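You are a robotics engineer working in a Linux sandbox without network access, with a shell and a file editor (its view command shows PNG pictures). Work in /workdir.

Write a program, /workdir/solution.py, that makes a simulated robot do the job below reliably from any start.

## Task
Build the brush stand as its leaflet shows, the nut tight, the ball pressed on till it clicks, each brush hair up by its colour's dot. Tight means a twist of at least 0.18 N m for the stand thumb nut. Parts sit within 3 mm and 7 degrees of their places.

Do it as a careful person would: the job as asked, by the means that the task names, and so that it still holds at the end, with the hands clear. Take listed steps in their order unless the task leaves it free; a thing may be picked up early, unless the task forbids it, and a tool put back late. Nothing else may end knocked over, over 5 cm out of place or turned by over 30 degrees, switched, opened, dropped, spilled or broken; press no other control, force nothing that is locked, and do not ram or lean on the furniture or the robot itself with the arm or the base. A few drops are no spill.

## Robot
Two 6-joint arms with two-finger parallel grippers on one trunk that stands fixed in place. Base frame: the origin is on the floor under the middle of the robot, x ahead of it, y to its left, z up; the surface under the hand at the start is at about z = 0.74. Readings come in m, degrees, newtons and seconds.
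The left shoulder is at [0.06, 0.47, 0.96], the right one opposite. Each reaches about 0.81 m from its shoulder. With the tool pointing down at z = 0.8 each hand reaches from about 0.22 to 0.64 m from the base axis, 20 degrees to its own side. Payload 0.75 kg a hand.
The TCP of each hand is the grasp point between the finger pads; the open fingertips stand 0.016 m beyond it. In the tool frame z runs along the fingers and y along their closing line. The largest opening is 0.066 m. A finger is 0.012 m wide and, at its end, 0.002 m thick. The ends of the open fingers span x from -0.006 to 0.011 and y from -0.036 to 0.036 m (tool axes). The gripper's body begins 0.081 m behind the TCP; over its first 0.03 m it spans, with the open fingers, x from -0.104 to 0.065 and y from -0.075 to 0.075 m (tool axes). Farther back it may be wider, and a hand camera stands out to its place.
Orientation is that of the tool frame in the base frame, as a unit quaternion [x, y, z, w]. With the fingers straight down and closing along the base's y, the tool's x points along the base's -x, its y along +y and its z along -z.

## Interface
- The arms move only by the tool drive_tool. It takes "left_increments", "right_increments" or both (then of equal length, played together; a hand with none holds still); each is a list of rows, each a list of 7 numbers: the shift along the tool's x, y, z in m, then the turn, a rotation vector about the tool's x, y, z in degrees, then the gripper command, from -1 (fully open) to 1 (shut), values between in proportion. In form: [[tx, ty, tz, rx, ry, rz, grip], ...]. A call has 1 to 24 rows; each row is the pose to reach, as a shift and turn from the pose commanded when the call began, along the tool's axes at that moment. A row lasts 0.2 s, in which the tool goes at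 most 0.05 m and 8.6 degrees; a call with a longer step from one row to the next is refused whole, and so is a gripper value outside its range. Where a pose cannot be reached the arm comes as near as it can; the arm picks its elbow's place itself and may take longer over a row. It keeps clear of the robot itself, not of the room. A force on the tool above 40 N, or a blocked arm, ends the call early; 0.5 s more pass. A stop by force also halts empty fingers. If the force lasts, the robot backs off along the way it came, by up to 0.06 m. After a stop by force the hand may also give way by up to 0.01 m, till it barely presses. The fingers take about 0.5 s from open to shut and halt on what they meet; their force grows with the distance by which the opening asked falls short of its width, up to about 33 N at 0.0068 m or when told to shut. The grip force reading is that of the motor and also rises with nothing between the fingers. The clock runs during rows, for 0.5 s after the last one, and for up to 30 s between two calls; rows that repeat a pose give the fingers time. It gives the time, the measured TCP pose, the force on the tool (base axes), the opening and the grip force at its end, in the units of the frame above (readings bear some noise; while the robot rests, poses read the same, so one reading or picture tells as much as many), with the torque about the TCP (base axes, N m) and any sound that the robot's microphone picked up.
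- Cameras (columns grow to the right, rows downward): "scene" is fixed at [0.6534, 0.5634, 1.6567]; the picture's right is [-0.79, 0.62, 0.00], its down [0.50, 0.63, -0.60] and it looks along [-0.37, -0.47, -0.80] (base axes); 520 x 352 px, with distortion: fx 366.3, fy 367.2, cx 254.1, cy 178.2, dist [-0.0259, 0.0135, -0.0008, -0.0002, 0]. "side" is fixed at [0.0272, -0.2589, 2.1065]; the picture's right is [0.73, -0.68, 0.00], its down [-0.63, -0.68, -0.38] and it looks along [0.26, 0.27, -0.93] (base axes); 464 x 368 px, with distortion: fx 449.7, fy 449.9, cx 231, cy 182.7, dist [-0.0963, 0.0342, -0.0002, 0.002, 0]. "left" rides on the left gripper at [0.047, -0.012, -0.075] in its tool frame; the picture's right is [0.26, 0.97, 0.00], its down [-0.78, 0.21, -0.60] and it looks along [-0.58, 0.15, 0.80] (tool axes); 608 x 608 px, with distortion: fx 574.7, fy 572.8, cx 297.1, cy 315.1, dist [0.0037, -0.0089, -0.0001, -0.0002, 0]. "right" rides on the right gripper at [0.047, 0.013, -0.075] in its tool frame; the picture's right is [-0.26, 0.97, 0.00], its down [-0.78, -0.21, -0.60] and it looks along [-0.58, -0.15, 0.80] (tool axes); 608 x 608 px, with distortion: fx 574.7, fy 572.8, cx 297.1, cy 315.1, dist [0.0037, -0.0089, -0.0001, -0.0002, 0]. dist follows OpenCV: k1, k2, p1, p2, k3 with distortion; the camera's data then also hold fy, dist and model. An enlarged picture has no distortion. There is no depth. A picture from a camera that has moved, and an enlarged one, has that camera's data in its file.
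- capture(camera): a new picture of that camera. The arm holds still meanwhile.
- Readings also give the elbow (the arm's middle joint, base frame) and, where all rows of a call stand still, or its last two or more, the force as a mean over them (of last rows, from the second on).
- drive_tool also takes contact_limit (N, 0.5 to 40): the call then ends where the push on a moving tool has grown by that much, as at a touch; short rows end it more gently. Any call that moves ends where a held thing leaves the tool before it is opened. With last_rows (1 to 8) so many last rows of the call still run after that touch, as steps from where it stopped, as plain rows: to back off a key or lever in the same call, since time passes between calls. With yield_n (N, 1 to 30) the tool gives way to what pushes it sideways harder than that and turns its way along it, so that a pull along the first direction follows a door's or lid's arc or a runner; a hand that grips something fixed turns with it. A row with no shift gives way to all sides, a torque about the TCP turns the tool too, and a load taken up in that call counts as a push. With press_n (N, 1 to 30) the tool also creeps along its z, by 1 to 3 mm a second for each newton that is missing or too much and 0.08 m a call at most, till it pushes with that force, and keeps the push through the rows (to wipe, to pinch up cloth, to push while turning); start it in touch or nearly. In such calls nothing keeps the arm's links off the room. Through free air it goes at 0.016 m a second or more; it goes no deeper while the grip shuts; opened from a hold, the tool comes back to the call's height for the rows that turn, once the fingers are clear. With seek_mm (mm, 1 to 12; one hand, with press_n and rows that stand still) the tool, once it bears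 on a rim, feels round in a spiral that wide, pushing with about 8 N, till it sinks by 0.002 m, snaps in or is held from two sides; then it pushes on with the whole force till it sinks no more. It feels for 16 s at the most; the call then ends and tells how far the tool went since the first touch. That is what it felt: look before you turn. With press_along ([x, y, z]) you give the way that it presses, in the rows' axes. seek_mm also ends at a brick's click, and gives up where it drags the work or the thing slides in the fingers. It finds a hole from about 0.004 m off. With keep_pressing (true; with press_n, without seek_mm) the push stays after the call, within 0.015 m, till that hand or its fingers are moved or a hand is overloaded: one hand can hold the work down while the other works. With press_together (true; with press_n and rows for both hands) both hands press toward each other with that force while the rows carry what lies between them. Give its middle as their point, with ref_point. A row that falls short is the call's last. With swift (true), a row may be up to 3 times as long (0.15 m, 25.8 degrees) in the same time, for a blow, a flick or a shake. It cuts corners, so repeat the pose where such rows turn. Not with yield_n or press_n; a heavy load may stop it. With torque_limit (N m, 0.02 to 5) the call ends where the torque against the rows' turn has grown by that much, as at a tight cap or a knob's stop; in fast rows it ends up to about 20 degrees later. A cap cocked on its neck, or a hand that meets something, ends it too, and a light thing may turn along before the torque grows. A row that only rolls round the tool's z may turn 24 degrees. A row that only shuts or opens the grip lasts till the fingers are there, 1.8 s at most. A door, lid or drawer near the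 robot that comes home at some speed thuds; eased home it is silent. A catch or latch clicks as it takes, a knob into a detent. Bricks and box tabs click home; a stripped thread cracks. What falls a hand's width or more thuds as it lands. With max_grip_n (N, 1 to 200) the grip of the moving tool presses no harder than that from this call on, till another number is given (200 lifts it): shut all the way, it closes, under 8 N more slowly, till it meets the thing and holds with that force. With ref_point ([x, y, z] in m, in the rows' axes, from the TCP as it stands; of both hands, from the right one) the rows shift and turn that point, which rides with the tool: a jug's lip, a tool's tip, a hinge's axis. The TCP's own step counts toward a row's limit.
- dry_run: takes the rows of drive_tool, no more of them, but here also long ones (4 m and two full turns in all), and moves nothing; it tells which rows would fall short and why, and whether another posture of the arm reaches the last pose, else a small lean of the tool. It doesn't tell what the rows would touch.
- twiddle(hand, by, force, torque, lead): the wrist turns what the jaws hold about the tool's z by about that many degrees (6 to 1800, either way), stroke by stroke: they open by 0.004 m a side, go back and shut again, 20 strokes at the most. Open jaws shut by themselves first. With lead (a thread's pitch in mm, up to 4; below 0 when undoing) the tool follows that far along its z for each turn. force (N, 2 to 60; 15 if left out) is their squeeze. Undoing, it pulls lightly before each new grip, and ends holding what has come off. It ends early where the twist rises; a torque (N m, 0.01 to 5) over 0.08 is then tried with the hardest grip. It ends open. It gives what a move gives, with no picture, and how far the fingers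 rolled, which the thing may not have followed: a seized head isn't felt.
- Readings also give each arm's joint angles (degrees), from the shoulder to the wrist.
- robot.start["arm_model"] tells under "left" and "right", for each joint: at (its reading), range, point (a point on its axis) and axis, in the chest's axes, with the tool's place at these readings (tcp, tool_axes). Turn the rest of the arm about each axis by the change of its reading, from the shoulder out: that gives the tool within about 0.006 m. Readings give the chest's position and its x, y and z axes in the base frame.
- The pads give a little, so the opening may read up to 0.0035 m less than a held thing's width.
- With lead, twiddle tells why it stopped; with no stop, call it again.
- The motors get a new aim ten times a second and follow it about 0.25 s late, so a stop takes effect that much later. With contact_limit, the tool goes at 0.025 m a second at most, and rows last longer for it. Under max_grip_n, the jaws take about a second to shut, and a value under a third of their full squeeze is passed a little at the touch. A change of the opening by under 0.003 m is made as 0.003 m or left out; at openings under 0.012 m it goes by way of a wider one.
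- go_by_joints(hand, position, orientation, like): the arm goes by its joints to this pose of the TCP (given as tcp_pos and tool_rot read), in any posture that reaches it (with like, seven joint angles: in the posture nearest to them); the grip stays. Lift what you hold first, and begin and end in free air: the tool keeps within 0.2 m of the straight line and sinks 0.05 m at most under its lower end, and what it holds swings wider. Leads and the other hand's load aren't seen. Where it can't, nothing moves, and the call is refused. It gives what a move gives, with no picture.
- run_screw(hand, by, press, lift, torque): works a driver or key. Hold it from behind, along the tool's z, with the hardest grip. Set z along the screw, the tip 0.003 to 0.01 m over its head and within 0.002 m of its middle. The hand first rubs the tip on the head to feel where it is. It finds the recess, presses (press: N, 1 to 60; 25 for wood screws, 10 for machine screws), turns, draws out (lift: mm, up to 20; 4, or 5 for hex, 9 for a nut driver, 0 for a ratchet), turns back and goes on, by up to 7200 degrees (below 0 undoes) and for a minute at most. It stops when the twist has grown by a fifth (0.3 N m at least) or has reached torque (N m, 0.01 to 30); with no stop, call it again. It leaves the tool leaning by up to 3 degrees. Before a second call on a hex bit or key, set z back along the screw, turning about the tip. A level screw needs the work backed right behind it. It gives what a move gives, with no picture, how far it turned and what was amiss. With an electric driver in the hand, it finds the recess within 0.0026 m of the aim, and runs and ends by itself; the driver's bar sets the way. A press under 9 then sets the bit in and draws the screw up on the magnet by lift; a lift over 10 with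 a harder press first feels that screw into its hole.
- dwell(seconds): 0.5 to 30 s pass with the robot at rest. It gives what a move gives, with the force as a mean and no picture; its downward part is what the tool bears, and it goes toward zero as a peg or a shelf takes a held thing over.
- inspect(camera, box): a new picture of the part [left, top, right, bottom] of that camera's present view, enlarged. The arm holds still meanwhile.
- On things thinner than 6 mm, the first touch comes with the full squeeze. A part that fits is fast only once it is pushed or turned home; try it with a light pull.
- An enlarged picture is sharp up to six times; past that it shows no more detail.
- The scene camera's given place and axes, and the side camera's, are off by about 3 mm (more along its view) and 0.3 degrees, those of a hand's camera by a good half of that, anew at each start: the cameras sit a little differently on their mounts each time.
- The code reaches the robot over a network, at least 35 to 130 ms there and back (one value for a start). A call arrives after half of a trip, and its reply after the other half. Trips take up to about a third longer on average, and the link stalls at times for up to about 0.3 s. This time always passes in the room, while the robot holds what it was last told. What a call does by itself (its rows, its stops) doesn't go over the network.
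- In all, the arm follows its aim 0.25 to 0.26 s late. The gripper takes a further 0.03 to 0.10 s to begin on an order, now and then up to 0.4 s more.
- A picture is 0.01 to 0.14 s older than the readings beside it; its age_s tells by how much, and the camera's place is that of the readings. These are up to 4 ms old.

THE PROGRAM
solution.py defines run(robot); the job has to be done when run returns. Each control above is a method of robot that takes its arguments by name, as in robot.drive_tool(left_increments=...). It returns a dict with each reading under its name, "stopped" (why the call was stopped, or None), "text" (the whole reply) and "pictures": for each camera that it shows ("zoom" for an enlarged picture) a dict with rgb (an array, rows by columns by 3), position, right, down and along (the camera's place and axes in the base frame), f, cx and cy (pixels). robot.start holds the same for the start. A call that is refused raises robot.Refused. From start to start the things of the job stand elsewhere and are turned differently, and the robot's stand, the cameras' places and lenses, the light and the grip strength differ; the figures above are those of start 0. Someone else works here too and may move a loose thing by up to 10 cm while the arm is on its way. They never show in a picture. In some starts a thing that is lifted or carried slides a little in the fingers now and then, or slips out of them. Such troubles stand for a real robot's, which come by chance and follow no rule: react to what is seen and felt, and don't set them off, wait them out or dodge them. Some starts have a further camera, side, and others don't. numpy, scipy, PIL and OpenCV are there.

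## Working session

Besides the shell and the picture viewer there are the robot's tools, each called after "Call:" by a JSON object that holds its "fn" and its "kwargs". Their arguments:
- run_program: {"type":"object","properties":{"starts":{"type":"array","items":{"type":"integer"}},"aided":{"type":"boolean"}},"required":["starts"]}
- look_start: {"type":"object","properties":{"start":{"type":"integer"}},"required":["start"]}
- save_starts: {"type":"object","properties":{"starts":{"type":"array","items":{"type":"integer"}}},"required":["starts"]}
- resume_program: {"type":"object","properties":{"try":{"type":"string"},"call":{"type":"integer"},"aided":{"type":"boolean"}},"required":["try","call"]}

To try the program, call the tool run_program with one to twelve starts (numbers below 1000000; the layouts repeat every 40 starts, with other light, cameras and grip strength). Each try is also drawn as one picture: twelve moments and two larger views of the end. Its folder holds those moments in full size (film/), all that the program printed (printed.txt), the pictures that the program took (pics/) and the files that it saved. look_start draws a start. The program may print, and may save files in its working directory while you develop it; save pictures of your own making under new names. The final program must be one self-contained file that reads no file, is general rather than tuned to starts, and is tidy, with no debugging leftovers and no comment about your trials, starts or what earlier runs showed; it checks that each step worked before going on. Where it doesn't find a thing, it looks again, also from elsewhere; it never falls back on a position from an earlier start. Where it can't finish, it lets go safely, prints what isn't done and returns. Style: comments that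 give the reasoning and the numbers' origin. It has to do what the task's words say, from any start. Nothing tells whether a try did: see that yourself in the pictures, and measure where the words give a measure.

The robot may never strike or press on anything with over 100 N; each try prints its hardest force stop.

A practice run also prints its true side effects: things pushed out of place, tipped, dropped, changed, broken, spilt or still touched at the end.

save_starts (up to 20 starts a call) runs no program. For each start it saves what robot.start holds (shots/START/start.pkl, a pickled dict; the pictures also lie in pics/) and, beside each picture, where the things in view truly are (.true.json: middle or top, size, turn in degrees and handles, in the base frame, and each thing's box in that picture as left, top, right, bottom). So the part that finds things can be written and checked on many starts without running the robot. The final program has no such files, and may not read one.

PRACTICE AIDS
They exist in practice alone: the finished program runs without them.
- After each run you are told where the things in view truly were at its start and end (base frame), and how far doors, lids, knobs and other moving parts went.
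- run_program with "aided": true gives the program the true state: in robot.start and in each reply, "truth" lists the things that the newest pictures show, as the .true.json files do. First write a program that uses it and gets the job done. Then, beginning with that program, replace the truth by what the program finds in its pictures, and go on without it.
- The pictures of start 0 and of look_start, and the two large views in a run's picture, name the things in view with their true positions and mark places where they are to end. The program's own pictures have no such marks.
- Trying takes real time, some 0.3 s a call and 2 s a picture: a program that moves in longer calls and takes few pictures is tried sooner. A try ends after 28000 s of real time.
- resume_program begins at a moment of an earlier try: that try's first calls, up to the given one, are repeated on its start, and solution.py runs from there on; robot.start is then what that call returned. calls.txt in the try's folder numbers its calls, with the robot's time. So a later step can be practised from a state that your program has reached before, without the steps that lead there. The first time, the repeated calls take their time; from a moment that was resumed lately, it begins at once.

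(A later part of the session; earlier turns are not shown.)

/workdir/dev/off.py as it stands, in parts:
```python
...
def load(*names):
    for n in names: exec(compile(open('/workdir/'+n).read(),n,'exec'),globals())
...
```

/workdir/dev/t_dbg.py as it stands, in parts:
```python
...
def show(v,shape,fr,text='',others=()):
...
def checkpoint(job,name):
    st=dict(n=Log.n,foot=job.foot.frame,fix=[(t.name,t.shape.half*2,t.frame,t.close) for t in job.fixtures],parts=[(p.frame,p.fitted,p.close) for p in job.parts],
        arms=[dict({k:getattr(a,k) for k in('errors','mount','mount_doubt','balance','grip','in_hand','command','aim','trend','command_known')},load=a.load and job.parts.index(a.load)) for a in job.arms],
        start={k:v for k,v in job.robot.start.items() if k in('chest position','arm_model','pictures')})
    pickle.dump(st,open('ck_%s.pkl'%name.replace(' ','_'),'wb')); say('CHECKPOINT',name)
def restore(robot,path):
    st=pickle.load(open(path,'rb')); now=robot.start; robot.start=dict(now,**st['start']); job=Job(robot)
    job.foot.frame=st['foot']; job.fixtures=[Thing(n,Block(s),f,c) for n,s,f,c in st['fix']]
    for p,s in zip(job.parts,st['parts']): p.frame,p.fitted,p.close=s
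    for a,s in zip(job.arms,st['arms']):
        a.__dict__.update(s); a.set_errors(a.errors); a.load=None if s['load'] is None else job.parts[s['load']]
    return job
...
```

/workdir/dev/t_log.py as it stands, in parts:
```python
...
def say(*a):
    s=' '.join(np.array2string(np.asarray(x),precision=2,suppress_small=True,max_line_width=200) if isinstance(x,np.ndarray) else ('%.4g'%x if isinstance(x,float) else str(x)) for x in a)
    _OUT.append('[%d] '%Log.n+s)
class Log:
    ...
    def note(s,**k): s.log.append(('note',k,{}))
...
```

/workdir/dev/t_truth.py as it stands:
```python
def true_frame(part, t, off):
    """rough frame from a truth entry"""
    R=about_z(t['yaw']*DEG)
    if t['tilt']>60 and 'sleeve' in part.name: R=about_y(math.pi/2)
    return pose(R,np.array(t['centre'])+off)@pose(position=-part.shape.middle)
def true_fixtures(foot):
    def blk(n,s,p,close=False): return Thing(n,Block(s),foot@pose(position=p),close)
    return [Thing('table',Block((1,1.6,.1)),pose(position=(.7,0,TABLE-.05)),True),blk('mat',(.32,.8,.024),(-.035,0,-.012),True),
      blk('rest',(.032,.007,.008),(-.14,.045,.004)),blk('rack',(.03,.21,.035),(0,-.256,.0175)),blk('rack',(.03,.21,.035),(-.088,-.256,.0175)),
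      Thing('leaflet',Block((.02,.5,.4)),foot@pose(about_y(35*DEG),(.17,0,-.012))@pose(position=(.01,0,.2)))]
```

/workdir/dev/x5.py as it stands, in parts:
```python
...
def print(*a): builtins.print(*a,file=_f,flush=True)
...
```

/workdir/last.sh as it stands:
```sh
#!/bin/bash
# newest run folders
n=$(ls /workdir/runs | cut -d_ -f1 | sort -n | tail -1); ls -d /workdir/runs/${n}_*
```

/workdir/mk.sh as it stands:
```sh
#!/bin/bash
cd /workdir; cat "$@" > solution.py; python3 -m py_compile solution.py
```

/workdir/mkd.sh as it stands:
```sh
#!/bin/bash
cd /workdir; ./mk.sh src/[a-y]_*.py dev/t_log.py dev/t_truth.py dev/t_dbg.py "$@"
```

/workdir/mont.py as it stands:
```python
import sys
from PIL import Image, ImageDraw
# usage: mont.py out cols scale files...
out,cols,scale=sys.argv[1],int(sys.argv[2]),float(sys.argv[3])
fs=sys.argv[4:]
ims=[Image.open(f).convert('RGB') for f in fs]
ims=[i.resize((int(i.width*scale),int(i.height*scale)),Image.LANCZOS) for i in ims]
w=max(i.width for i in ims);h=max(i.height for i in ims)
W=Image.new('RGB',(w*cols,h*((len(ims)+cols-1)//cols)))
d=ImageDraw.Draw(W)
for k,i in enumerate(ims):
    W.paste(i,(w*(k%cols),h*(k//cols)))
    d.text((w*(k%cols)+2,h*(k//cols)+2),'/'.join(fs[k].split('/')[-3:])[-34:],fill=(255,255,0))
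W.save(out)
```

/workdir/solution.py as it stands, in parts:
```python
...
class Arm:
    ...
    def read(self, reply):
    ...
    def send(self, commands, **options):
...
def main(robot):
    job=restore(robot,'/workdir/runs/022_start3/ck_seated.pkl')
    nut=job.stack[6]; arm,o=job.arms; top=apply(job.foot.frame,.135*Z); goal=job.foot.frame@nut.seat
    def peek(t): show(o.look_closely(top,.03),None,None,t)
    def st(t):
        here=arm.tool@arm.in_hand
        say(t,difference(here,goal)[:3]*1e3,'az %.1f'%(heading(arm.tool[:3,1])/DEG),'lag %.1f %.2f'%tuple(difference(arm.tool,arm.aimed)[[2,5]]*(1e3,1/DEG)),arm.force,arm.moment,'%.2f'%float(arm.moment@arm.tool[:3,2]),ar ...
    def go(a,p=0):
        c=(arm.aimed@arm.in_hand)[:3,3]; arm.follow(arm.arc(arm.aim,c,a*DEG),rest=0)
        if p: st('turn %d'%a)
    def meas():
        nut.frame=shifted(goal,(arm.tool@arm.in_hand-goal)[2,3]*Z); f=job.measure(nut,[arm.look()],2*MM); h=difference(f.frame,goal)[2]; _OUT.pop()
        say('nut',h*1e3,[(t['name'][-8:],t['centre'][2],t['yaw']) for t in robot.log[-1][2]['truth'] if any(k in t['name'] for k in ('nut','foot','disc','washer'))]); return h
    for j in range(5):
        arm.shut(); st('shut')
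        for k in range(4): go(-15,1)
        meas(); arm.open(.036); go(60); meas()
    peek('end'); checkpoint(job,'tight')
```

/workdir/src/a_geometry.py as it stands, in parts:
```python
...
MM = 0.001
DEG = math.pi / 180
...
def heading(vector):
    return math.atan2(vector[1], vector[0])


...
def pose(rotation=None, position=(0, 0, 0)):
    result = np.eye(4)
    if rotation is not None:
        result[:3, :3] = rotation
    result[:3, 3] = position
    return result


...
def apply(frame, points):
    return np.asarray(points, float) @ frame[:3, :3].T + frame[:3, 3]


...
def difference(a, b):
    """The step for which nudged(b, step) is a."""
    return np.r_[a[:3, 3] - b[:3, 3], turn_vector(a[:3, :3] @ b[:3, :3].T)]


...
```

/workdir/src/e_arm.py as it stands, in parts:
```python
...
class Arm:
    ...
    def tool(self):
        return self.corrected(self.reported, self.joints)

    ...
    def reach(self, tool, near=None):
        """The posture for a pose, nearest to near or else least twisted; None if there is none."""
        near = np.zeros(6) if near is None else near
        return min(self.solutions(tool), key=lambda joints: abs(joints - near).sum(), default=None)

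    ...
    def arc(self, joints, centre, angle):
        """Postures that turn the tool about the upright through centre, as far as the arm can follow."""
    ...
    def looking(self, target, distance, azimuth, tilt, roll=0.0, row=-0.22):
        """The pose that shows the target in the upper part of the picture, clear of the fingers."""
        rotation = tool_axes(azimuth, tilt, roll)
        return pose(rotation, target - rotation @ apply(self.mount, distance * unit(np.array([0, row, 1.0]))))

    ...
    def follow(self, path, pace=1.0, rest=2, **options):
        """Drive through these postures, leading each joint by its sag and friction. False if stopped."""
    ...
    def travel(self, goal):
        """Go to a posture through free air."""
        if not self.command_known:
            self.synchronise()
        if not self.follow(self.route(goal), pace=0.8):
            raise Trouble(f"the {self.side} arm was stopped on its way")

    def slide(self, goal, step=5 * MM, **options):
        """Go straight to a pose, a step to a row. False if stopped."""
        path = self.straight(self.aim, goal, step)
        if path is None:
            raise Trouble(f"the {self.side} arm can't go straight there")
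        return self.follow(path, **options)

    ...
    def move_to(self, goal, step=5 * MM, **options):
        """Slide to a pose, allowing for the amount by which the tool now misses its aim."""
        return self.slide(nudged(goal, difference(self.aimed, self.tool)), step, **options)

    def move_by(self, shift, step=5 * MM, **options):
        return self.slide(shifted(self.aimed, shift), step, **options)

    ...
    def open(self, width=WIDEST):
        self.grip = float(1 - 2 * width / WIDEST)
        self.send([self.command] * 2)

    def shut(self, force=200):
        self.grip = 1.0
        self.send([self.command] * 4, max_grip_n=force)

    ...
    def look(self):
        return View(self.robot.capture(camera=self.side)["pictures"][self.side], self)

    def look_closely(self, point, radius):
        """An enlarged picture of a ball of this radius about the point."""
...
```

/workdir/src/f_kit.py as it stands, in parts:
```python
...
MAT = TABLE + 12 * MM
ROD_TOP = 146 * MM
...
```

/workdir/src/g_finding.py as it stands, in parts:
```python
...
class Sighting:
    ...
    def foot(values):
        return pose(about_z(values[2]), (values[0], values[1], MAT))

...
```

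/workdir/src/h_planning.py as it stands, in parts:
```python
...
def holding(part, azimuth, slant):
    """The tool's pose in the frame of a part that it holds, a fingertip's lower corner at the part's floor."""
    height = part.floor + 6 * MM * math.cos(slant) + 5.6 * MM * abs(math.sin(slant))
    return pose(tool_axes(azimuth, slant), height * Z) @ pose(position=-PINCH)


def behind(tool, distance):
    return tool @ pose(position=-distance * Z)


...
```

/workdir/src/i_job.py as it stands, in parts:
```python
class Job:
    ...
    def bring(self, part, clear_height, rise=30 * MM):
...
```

```bash
cd /workdir && cat > dev/t6.py <<'E'
def main(robot):
    job=restore(robot,'/workdir/runs/023_start3/ck_tight.pkl')
    guide,_,nut,ball=job.stack[4:]; arm,o=job.arms; top=apply(job.foot.frame,.145*Z); c=job.foot.frame[:3,3]
    def peek(t): show(o.look_closely(top,.035),None,None,t)
    def st(t): say(t,(arm.tool[:3,3]-c)*1e3,'lag %.1f %.2f'%tuple(difference(arm.tool,arm.aimed)[[2,5]]*(1e3,1/DEG)),arm.force,arm.moment,'%.2f'%float(arm.moment@arm.tool[:3,2]),arm.opening,{k:v for k,v in arm.reply.items() if not any(w in k for w in('left','right','chest','text','time','truth','pict','call','real','stopped'))},[l for l in arm.reply['text'].split('\n') if not l.startswith(('left','right','chest','time'))])
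    def go(a): arm.follow(arm.arc(arm.aim,c,a*DEG),rest=2); st('turn %d'%a)
    def meas():
        arm.look(); say([(t['name'][-8:],t['centre'][2],t['yaw']) for t in robot.log[-1][2]['truth'] if any(k in t['name'] for k in ('nut','foot','disc','washer','ball'))])
    arm.load=None; nut.frame=job.foot.frame@nut.seat; nut.fitted=nut.close=True
    arm.open(.04); arm.slide(behind(arm.aimed,.045))
    g=job.foot.frame@guide.seat@holding(guide,heading(c-arm.shoulder),45*DEG)
    arm.travel(arm.reach(behind(g,.045))); arm.slide(behind(g,.012)); arm.move_to(g); arm.shut(); st('shut'); meas()
    for k in range(3): go(2); meas()
    peek('hub'); arm.open(.04); arm.slide(behind(arm.aimed,.045)); meas()
    ball.frame=pose(position=(.279-.0007,.076+.003,MAT)); ball.slants=np.array([20*DEG])
    for da,tilt in((30,45),(-30,45),(0,0)):
        arm.travel(arm.reach(arm.looking(ball.middle,.16,heading(ball.middle-arm.shoulder)+da*DEG,tilt*DEG))); robot.note(name='ball'); show(arm.look_closely(ball.middle,.018),ball.shape,ball.frame,'ball')
    o.park=lambda:0
    arm,end,goal=job.bring(ball,ROD_TOP); checkpoint(job,'ballhover'); peek('hover')
    for k in range(14):
        arm.move_by(-(2 if k<4 else 3)*MM*Z,rest=0); st('down')
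        if k%3==1: peek('down'); meas()
E
./mkd.sh dev/t6.py
```

```text
(no output)
```

Call:
{"fn": "resume_program", "kwargs": {"try": "023_start3", "call": 604, "aided": true}}

```text
start 3: the program crashed; ended at 995 s after 35 calls; force stops 0; side effects: none; picture: runs/024_start3/film.png
truly, at the start (base frame, m): brush stand foot middle [0.465, 0.01, 0.825], turned -90.0 degrees; drip dish middle [0.36, 0.185, 0.76], turned -90.0 degrees; short sleeve middle [0.466, 0.244, 0.759], turned -91.0 degrees; socket disc middle [0.317, 0.39, 0.763], turned 142.0 degrees; long sleeve middle [0.621, 0.242, 0.751], turned 89.0 degrees; guide disc middle [0.537, 0.332, 0.761], turned -93.0 degrees; fibre washer middle [0.325, 0.055, 0.761], turned -90.0 degrees; red-handled brush middle [0.467, -0.219, 0.847], turned -90.0 degrees; orange-handled brush middle [0.377, -0.275, 0.847], turned -90.0 degrees; yellow-handled brush middle [0.465, -0.329, 0.847], turned -90.0 degrees; green-handled brush middle [0.377, -0.163, 0.847], turned -90.0 degrees; blue-handled brush middle [0.377, -0.327, 0.847], turned -90.0 degrees; purple-handled brush middle [0.467, -0.163, 0.847], turned -90.0 degrees; black-handled brush middle [0.377, -0.219, 0.847], turned -90.0 degrees; white-handled brush middle [0.465, -0.273, 0.847], turned -90.0 degrees; stand thumb nut middle [0.325, -0.01, 0.759], turned -90.0 degrees
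truly, at the end (base frame, m): brush stand foot middle [0.466, 0.01, 0.825], turned -91.0 degrees; drip dish middle [0.466, 0.01, 0.774], turned 179.0 degrees; socket disc middle [0.466, 0.01, 0.807], turned -93.0 degrees; long sleeve middle [0.466, 0.01, 0.835], turned -50.0 degrees; guide disc middle [0.466, 0.01, 0.861], turned -93.0 degrees; fibre washer middle [0.466, 0.01, 0.871], turned -150.0 degrees; red-handled brush middle [0.467, -0.219, 0.847], turned -90.0 degrees; orange-handled brush middle [0.377, -0.275, 0.847], turned -90.0 degrees; yellow-handled brush middle [0.465, -0.329, 0.847], turned -90.0 degrees; blue-handled brush middle [0.377, -0.327, 0.847], turned -90.0 degrees; purple-handled brush middle [0.467, -0.163, 0.847], turned -90.0 degrees; black-handled brush middle [0.377, -0.219, 0.847], turned -90.0 degrees; white-handled brush middle [0.465, -0.273, 0.847], turned -90.0 degrees; stand thumb nut middle [0.466, 0.01, 0.88], turned -174.0 degrees; ball knob middle [0.279, 0.076, 0.763], turned 66.0 degrees; brush stand board middle [0.435, 0.01, 0.764], turned -90.0 degrees
Traceback (most recent call last):
  File "solution.py", line 1423, in run
    try: main(robot)
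         ~~~~^^^^^^^
  File "solution.py", line 1487, in main
    arm,end,goal=job.bring(ball,ROD_TOP); checkpoint(job,'ballhover'); peek('hover')
                 ~~~~~~~~~^^^^^^^^^^^^^^
  File "solution.py", line 1357, in bring
    arm.travel(end.above)
    ~~~~~~~~~~^^^^^^^^^^^
  File "solution.py", line 790, in travel
    if not self.follow(self.route(goal), pace=0.8):
                       ~~~~~~~~~~^^^^^^
  File "solution.py", line 735, in route
    raise Trouble(f"no free way for the {self.side} arm")
<run_path>.Trouble: no free way for the left arm
```

```bash
cd /workdir && d=$(./last.sh); cat $d/out.txt | cut -c1-190; python mont.py /tmp/m1.png 5 0.5 $(ls $d/dbg_*.jpg | tail -15)
```

```text
[6] shut [ -2.7    4.17 125.47] lag -0.0 -0.04 [-3.3  3.8  3.6] [0.16 0.29 0.05] -0.11 0.0235 {} []
[7] [('and foot', 0.825, -91.0), ('ket disc', 0.807, -94.0), ('ide disc', 0.861, -95.0), ('e washer', 0.871, -151.0), ('humb nut', 0.88, -174.0), ('all knob', 0.763, 66.0)]
[8] turn 2 [ -2.7    4.05 125.65] lag 0.2 -0.29 [-3.2  6.5  2.8] [0.27 0.22 0.01] 0.02 0.0235 {} []
[9] [('and foot', 0.825, -91.0), ('ket disc', 0.807, -94.0), ('ide disc', 0.861, -94.0), ('e washer', 0.871, -150.0), ('humb nut', 0.88, -174.0), ('all knob', 0.763, 66.0)]
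[10] turn 2 [ -2.71   3.81 125.7 ] lag 0.2 -0.46 [-5.   9.5  2.4] [-0.27 -0.1  -0.12] -0.01 0.0238 {} []
[11] [('and foot', 0.825, -91.0), ('ket disc', 0.807, -94.0), ('ide disc', 0.861, -94.0), ('e washer', 0.871, -150.0), ('humb nut', 0.88, -174.0), ('all knob', 0.763, 66.0)]
[12] turn 2 [ -3.16   3.7  125.69] lag 0.2 -1.12 [-3.3  7.1  0.3] [-0.25 -0.12 -0.17] 0.05 0.0238 {} []
[13] [('and foot', 0.825, -91.0), ('ket disc', 0.807, -93.0), ('ide disc', 0.861, -93.0), ('e washer', 0.871, -150.0), ('humb nut', 0.88, -174.0), ('all knob', 0.763, 66.0)]
[17] [('and foot', 0.825, -91.0), ('ket disc', 0.807, -93.0), ('ide disc', 0.861, -93.0), ('e washer', 0.871, -150.0), ('humb nut', 0.88, -174.0), ('all knob', 0.763, 66.0)]
[23] ball left 20 [-67.  30. 110.  29.  29. -72.] [-48.  42.  58.  -2.  59.   2.]
[28]   measure ball 0 0 [-9.96 -1.67  0.    0.    0.    0.  ]
[31]   measure ball 0 0 [-2.58 -0.52  0.    0.    0.    0.  ]
[31]   miss at 14 [  54.17  -41.98   72.49   30.79  117.15 -708.63]
[32]   miss at grip [  47.77  -36.29   79.9    35.38  122.9  -706.15]
[33]   shut 0 26 [  47.46  -36.29   79.69   35.4   122.9  -706.14]
[35]   in hand 0 0 [ 0.  0.  0. -0.  0. -0.] 0
```

View /tmp/m1.png

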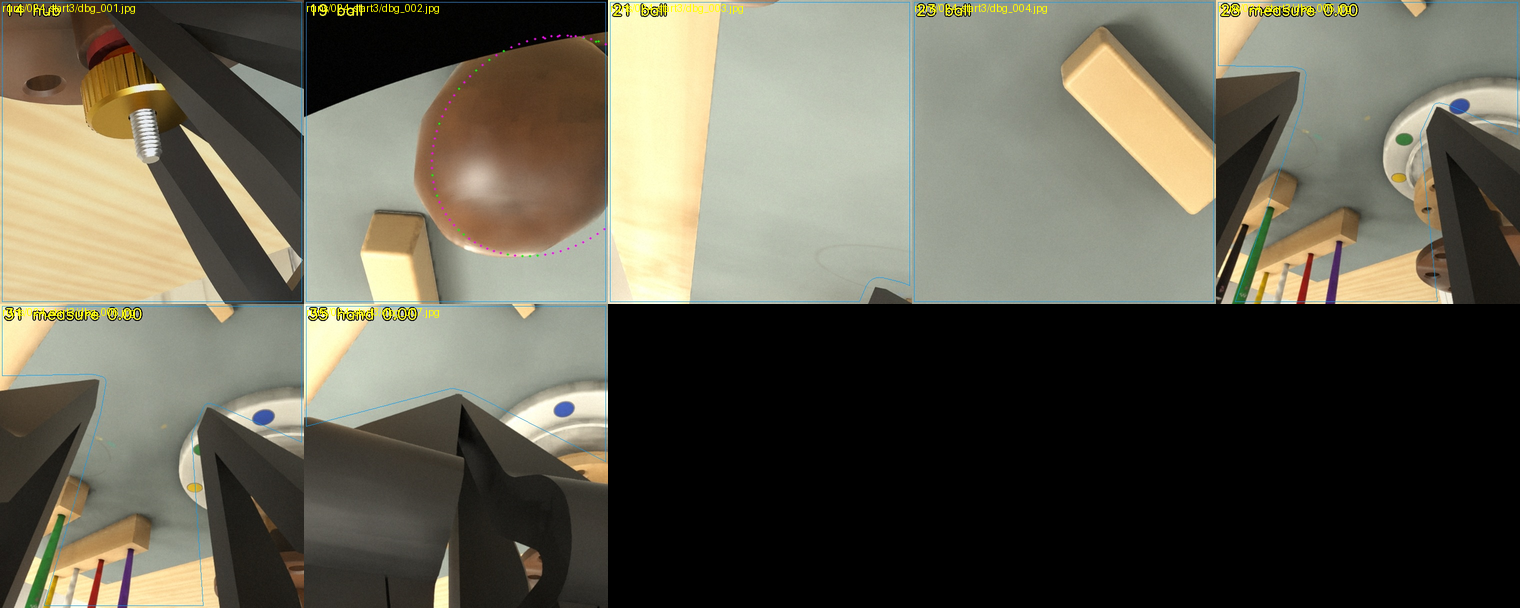

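```bash
cd /workdir && python - <<E
import pickle,numpy as np
np.set_printoptions(precision=1,suppress=True,linewidth=150)
log=pickle.load(open('runs/024_start3/log.pkl','rb')); c=0
for l in log:
    c=l[2].get('call',c)
    if 17<=c<=22:
        if l[0]=='drive_tool': print(c,len(l[1]['left_increments']),l[2]['time_s'],l[2]['left_joint angles'],[x for x in l[2]['text'].split('\n') if not x.startswith(('left','right','chest','time'))])
        elif l[0]=='note' and 'command' in l[1]: print('cmd',np.degrees(l[1]['command']),np.degrees(l[1]['joints']))
E
python - <<'E'
s=open('/workdir/runs/023_start3/solution.py').read()
s=s[s.rindex("def main"):s.rindex("    for j in range(5)")].replace("022_start3/ck_seated","023_start3/ck_tight").replace("('nut','foot','disc','washer')","('nut',)")+'''    for j in range(1):
        arm.shut(); st('shut'); meas()
        for k in range(10): go(-6,1); meas()
        arm.open(.036); go(60); meas()
        arm.shut(); arm.shut(); arm.shut(); st('shut'); say(arm.reply['left_finger_force'])
        for k in range(8):
            arm.send([arm.command+np.eye(6)[5]*2*DEG]); st('roll')
        meas()
'''
open('/workdir/dev/t7.py','w').write(s)
E
./mkd.sh dev/t7.py
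```

```text
18 22 971.5 [77.3, 20.9, 0.0, 128.8, 64.8, -28.9, -25.7] []
20 19 976.1 [41.8, 26.9, 0.0, 124.2, -78.8, -44.8, 38.7] []
22 23 981.6 [59.5, 27.3, 0.0, 90.8, -169.1, -54.5, 168.3] []
```

Call:
{"fn": "resume_program", "kwargs": {"try": "023_start3", "call": 604, "aided": true}}

```text
start 3: the program ran to its end; ended at 972 s after 37 calls; force stops 0; side effects: stand nut is still touched; picture: runs/025_start3/film.png
truly, at the start (base frame, m): brush stand foot middle [0.465, 0.01, 0.825], turned -90.0 degrees; drip dish middle [0.36, 0.185, 0.76], turned -90.0 degrees; short sleeve middle [0.466, 0.244, 0.759], turned -91.0 degrees; socket disc middle [0.317, 0.39, 0.763], turned 142.0 degrees; long sleeve middle [0.621, 0.242, 0.751], turned 89.0 degrees; guide disc middle [0.537, 0.332, 0.761], turned -93.0 degrees; fibre washer middle [0.325, 0.055, 0.761], turned -90.0 degrees; red-handled brush middle [0.467, -0.219, 0.847], turned -90.0 degrees; orange-handled brush middle [0.377, -0.275, 0.847], turned -90.0 degrees; yellow-handled brush middle [0.465, -0.329, 0.847], turned -90.0 degrees; green-handled brush middle [0.377, -0.163, 0.847], turned -90.0 degrees; blue-handled brush middle [0.377, -0.327, 0.847], turned -90.0 degrees; purple-handled brush middle [0.467, -0.163, 0.847], turned -90.0 degrees; black-handled brush middle [0.377, -0.219, 0.847], turned -90.0 degrees; white-handled brush middle [0.465, -0.273, 0.847], turned -90.0 degrees; stand thumb nut middle [0.325, -0.01, 0.759], turned -90.0 degrees
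truly, at the end (base frame, m): brush stand foot middle [0.466, 0.01, 0.825], turned -91.0 degrees; drip dish middle [0.466, 0.009, 0.774], turned 179.0 degrees; socket disc middle [0.466, 0.01, 0.807], turned -94.0 degrees; long sleeve middle [0.466, 0.01, 0.835], turned -52.0 degrees; guide disc middle [0.466, 0.01, 0.861], turned -95.0 degrees; fibre washer middle [0.466, 0.01, 0.871], turned -151.0 degrees; red-handled brush middle [0.467, -0.219, 0.847], turned -90.0 degrees; orange-handled brush middle [0.377, -0.275, 0.847], turned -90.0 degrees; yellow-handled brush middle [0.465, -0.329, 0.847], turned -90.0 degrees; blue-handled brush middle [0.377, -0.327, 0.847], turned -90.0 degrees; purple-handled brush middle [0.467, -0.163, 0.847], turned -90.0 degrees; black-handled brush middle [0.377, -0.219, 0.847], turned -90.0 degrees; white-handled brush middle [0.465, -0.273, 0.847], turned -90.0 degrees; stand thumb nut middle [0.466, 0.01, 0.88], turned -177.0 degrees; ball knob middle [0.279, 0.076, 0.763], turned 66.0 degrees; brush stand board middle [0.435, 0.01, 0.764], turned -90.0 degrees
```

```bash
cd /workdir && d=$(./last.sh); cat $d/out.txt | cut -c1-190
```

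```text
[1] shut [-0.25  0.21  0.51] az 55.0 lag 1.6 -0.05 [-8.7 11.5 -1.2] [-0.35 -0.05 -0.06] -0.03 0.0246 []
[2] nut -0.611 [('humb nut', 0.88, -174.0)]
[3] turn -6 [-0.34  0.11  0.48] az 50.5 lag 1.6 1.50 [ 11.8 -15.3  -0.6] [0.19 0.01 0.24] -0.18 0.0249 []
[4] nut -0.2234 [('humb nut', 0.88, -174.0)]
[5] turn -6 [-0.63  0.48  0.42] az 43.8 lag 1.5 0.73 [  9.5 -11.6  -0.9] [0.36 0.02 0.07] 0.01 0.0249 []
[6] nut -0.3513 [('humb nut', 0.88, -174.0)]
[7] turn -6 [-0.38  0.74  0.44] az 38.2 lag 1.5 1.12 [-11.8  11.5  -0.3] [ 0.   -0.34  0.16] -0.06 0.0244 []
[8] nut -0.4306 [('humb nut', 0.88, -174.0)]
[9] turn -6 [ 0.26 -0.05  0.15] az 32.6 lag 1.2 1.60 [-11.7  13.3   0.5] [-0.06 -0.33  0.31] -0.20 0.0244 []
[10] nut -0.7305 [('humb nut', 0.88, -175.0)]
[11] turn -6 [-0.19  0.57  0.24] az 26.4 lag 1.3 1.37 [-8.2  8.9 -0.3] [ 0.01 -0.22  0.21] -0.13 0.0244 []
[12] nut -0.4936 [('humb nut', 0.88, -175.0)]
[13] turn -6 [0.05 0.67 0.33] az 20.3 lag 1.4 1.21 [-12.   13.8   0.3] [-0.04 -0.38  0.22] -0.09 0.0244 []
[14] nut -0.3819 [('humb nut', 0.88, -175.0)]
[15] turn -6 [-0.42  1.48  0.28] az 14.7 lag 1.4 1.69 [-14.6  15.7   0.8] [ 0.03 -0.38  0.35] -0.20 0.0244 []
[16] nut -0.7187 [('humb nut', 0.88, -175.0)]
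[17] turn -6 [-0.46  2.76  0.05] az 8.4 lag 1.2 1.38 [-15.4  15.3   1.2] [ 0.03 -0.47  0.29] -0.11 0.0244 []
[18] nut -0.5857 [('humb nut', 0.88, -175.0)]
[19] turn -6 [0.24 4.29 0.12] az 2.2 lag 1.2 1.16 [-17.7  18.6   1.1] [ 0.04 -0.36  0.21] -0.08 0.0242 []
[20] nut -0.3011 [('humb nut', 0.88, -175.0)]
[21] turn -6 [0.69 5.51 0.32] az -3.3 lag 1.4 1.66 [-18.8  18.7   0.2] [ 0.07 -0.32  0.3 ] -0.18 0.024 []
[22] nut -0.5364 [('humb nut', 0.88, -175.0)]
[25] nut -0.6176 [('humb nut', 0.88, -175.0)]
[28] shut [-0.07 -0.16 -0.36] az 55.1 lag 0.7 0.06 [-0.6  2.3  3. ] [0.25 0.23 0.08] -0.05 0.0246 []
[28] 32.9
[29] roll [-0.06 -0.12 -0.27] az 55.0 lag 0.8 -0.03 [-1.2  0.6  3.3] [0.25 0.25 0.23] -0.20 0.0246 []
[30] roll [ 0.17 -0.24 -0.39] az 53.5 lag 0.7 -1.52 [ 0.4 -2.4  4.8] [0.2  0.28 0.29] -0.27 0.0249 []
[31] roll [ 0.3  -0.17 -0.5 ] az 51.8 lag 0.6 -3.27 [ 4.1 -6.7  6.9] [0.16 0.28 0.33] -0.32 0.0249 []
[32] roll [ 0.68 -0.19 -0.4 ] az 49.4 lag 0.7 -5.64 [ 6.  -6.5  4.9] [0.16 0.3  0.21] -0.21 0.0249 []
[33] roll [ 0.34  0.21 -0.43] az 47.5 lag 0.7 -7.51 [-1.   0.   1.7] [-0.08  0.4   0.18] -0.27 0.0249 []
[34] roll [ 0.89  0.01 -0.33] az 45.5 lag 0.8 -9.50 [ 5.3 -6.9  5.2] [0.13 0.27 0.19] -0.20 0.0251 []
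[35] roll [ 0.52  0.47 -0.41] az 43.4 lag 0.7 -11.65 [-8.3 10.6  1. ] [-0.56  0.04  0.12] -0.27 0.0251 []
[36] roll [ 0.97  0.23 -0.3 ] az 42.0 lag 0.8 -13.05 [ 3.5 -3.7  3.9] [0.03 0.39 0.15] -0.21 0.0251 []
[37] nut -0.5391 [('humb nut', 0.88, -177.0)]
```

```bash
cd /workdir && ls -la . src dev && wc -l src/*.py && cat mkd.sh mk.sh last.sh
```

```text
.:
total 224
drwxr-xr-x  9 agent agent  4096 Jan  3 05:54 .
drwxr-xr-x 22 root  root   4096 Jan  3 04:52 ..
drwxr-xr-x  2 agent agent  4096 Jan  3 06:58 __pycache__
drwxr-xr-x  2 agent agent  4096 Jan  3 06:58 dev
-rwxr-xr-x  1 agent agent   117 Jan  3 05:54 last.sh
-rwxr-xr-x  1 agent agent    83 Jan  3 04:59 mk.sh
-rwxr-xr-x  1 agent agent    94 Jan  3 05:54 mkd.sh
-rw-r--r--  1 agent agent   603 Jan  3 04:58 mont.py
drwxr-xr-x  2 agent agent  4096 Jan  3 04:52 pics
drwxr-xr-x 31 agent agent  4096 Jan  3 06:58 runs
-rw-r--r--  1 agent agent 27056 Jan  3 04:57 s2.txt
drwxr-xr-x 42 agent agent  4096 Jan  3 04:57 shots
-rw-r--r--  1 agent agent 71811 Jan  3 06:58 solution.py
drwxr-xr-x  2 agent agent  4096 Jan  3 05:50 src
drwxr-xr-x  3 agent agent  4096 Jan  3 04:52 start0
-rw-r--r--  1 agent agent   571 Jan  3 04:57 summ.py
-rw-r--r--  1 agent agent 62844 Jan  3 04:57 summ.txt

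dev:
total 196
drwxr-xr-x 2 agent agent 4096 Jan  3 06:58 .
drwxr-xr-x 9 agent agent 4096 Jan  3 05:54 ..
-rw-r--r-- 1 agent agent  322 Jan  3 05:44 all.py
-rw-r--r-- 1 agent agent  893 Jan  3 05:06 an.py
-rw-r--r-- 1 agent agent 1020 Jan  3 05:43 b1.py
-rw-r--r-- 1 agent agent 1032 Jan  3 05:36 c1.py
-rw-r--r-- 1 agent agent  380 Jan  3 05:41 c2.py
-rw-r--r-- 1 agent agent 1764 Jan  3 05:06 cal1.py
-rw-r--r-- 1 agent agent 3043 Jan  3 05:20 cal2.py
-rw-r--r-- 1 agent agent 2767 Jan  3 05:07 cal3.py
-rw-r--r-- 1 agent agent 2725 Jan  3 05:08 cal4.py
-rw-r--r-- 1 agent agent  959 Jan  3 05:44 d1.py
-rw-r--r-- 1 agent agent 4252 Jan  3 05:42 dims.py
-rw-r--r-- 1 agent agent  793 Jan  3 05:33 f1.py
-rw-r--r-- 1 agent agent 1058 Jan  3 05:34 f2.py
-rw-r--r-- 1 agent agent  853 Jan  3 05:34 f3.py
-rw-r--r-- 1 agent agent 1528 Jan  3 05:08 fr1.py
-rw-r--r-- 1 agent agent  632 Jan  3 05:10 fr2.py
-rw-r--r-- 1 agent agent 1241 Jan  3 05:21 fr3.py
-rw-r--r-- 1 agent agent 1461 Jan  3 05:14 g1.py
-rw-r--r-- 1 agent agent 1266 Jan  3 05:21 g2.py
-rw-r--r-- 1 agent agent 1414 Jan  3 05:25 k1.py
-rw-r--r-- 1 agent agent  749 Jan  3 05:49 m1.py
-rw-r--r-- 1 agent agent 2295 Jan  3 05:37 off.py
-rw-r--r-- 1 agent agent 1377 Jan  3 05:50 p1.py
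-rw-r--r-- 1 agent agent 1289 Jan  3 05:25 t1.py
-rw-r--r-- 1 agent agent 1113 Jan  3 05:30 t2.py
-rw-r--r-- 1 agent agent 3115 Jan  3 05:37 t3.py
-rw-r--r-- 1 agent agent  155 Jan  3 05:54 t4.py
-rw-r--r-- 1 agent agent 1290 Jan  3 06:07 t5.py
-rw-r--r-- 1 agent agent 1952 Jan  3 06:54 t6.py
-rw-r--r-- 1 agent agent 1377 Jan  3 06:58 t7.py
-rw-r--r-- 1 agent agent 4384 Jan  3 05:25 t_arm0.py
-rw-r--r-- 1 agent agent  319 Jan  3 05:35 t_arm0b.py
-rw-r--r-- 1 agent agent 2154 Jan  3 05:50 t_dbg.py
-rw-r--r-- 1 agent agent 3726 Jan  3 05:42 t_foot.py
-rw-r--r-- 1 agent agent 1230 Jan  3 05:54 t_log.py
-rw-r--r-- 1 agent agent  738 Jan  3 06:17 t_truth.py
-rw-r--r-- 1 agent agent 1245 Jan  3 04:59 x1.py
-rw-r--r-- 1 agent agent 1493 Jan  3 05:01 x2.py
-rw-r--r-- 1 agent agent 2240 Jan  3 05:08 x3.py
-rw-r--r-- 1 agent agent 1854 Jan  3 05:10 x4.py
-rw-r--r-- 1 agent agent 1332 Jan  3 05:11 x5.py
-rw-r--r-- 1 agent agent 1745 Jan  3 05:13 x6.py
-rw-r--r-- 1 agent agent 1639 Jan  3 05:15 x7.py
-rw-r--r-- 1 agent agent 2723 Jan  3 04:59 x_base.py
-rw-r--r-- 1 agent agent 2132 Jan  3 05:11 x_kin.py

src:
total 84
drwxr-xr-x 2 agent agent  4096 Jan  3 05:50 .
drwxr-xr-x 9 agent agent  4096 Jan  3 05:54 ..
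-rw-r--r-- 1 agent agent  2434 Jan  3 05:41 a_geometry.py
-rw-r--r-- 1 agent agent  3174 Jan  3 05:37 b_kinematics.py
-rw-r--r-- 1 agent agent  7907 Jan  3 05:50 c_shapes.py
-rw-r--r-- 1 agent agent 11026 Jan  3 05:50 d_vision.py
-rw-r--r-- 1 agent agent 15619 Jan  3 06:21 e_arm.py
-rw-r--r-- 1 agent agent  5588 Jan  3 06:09 f_kit.py
-rw-r--r-- 1 agent agent  7107 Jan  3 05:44 g_finding.py
-rw-r--r-- 1 agent agent  5477 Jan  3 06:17 h_planning.py
-rw-r--r-- 1 agent agent  7980 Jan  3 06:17 i_job.py
   95 src/a_geometry.py
   70 src/b_kinematics.py
  169 src/c_shapes.py
  212 src/d_vision.py
  317 src/e_arm.py
  118 src/f_kit.py
  137 src/g_finding.py
  110 src/h_planning.py
  167 src/i_job.py
 1395 total
#!/bin/bash
cd /workdir; ./mk.sh src/[a-y]_*.py dev/t_log.py dev/t_truth.py dev/t_dbg.py "$@"
#!/bin/bash
cd /workdir; cat "$@" > solution.py; python3 -m py_compile solution.py
#!/bin/bash
# newest run folders
n=$(ls /workdir/runs | cut -d_ -f1 | sort -n | tail -1); ls -d /workdir/runs/${n}_*
```

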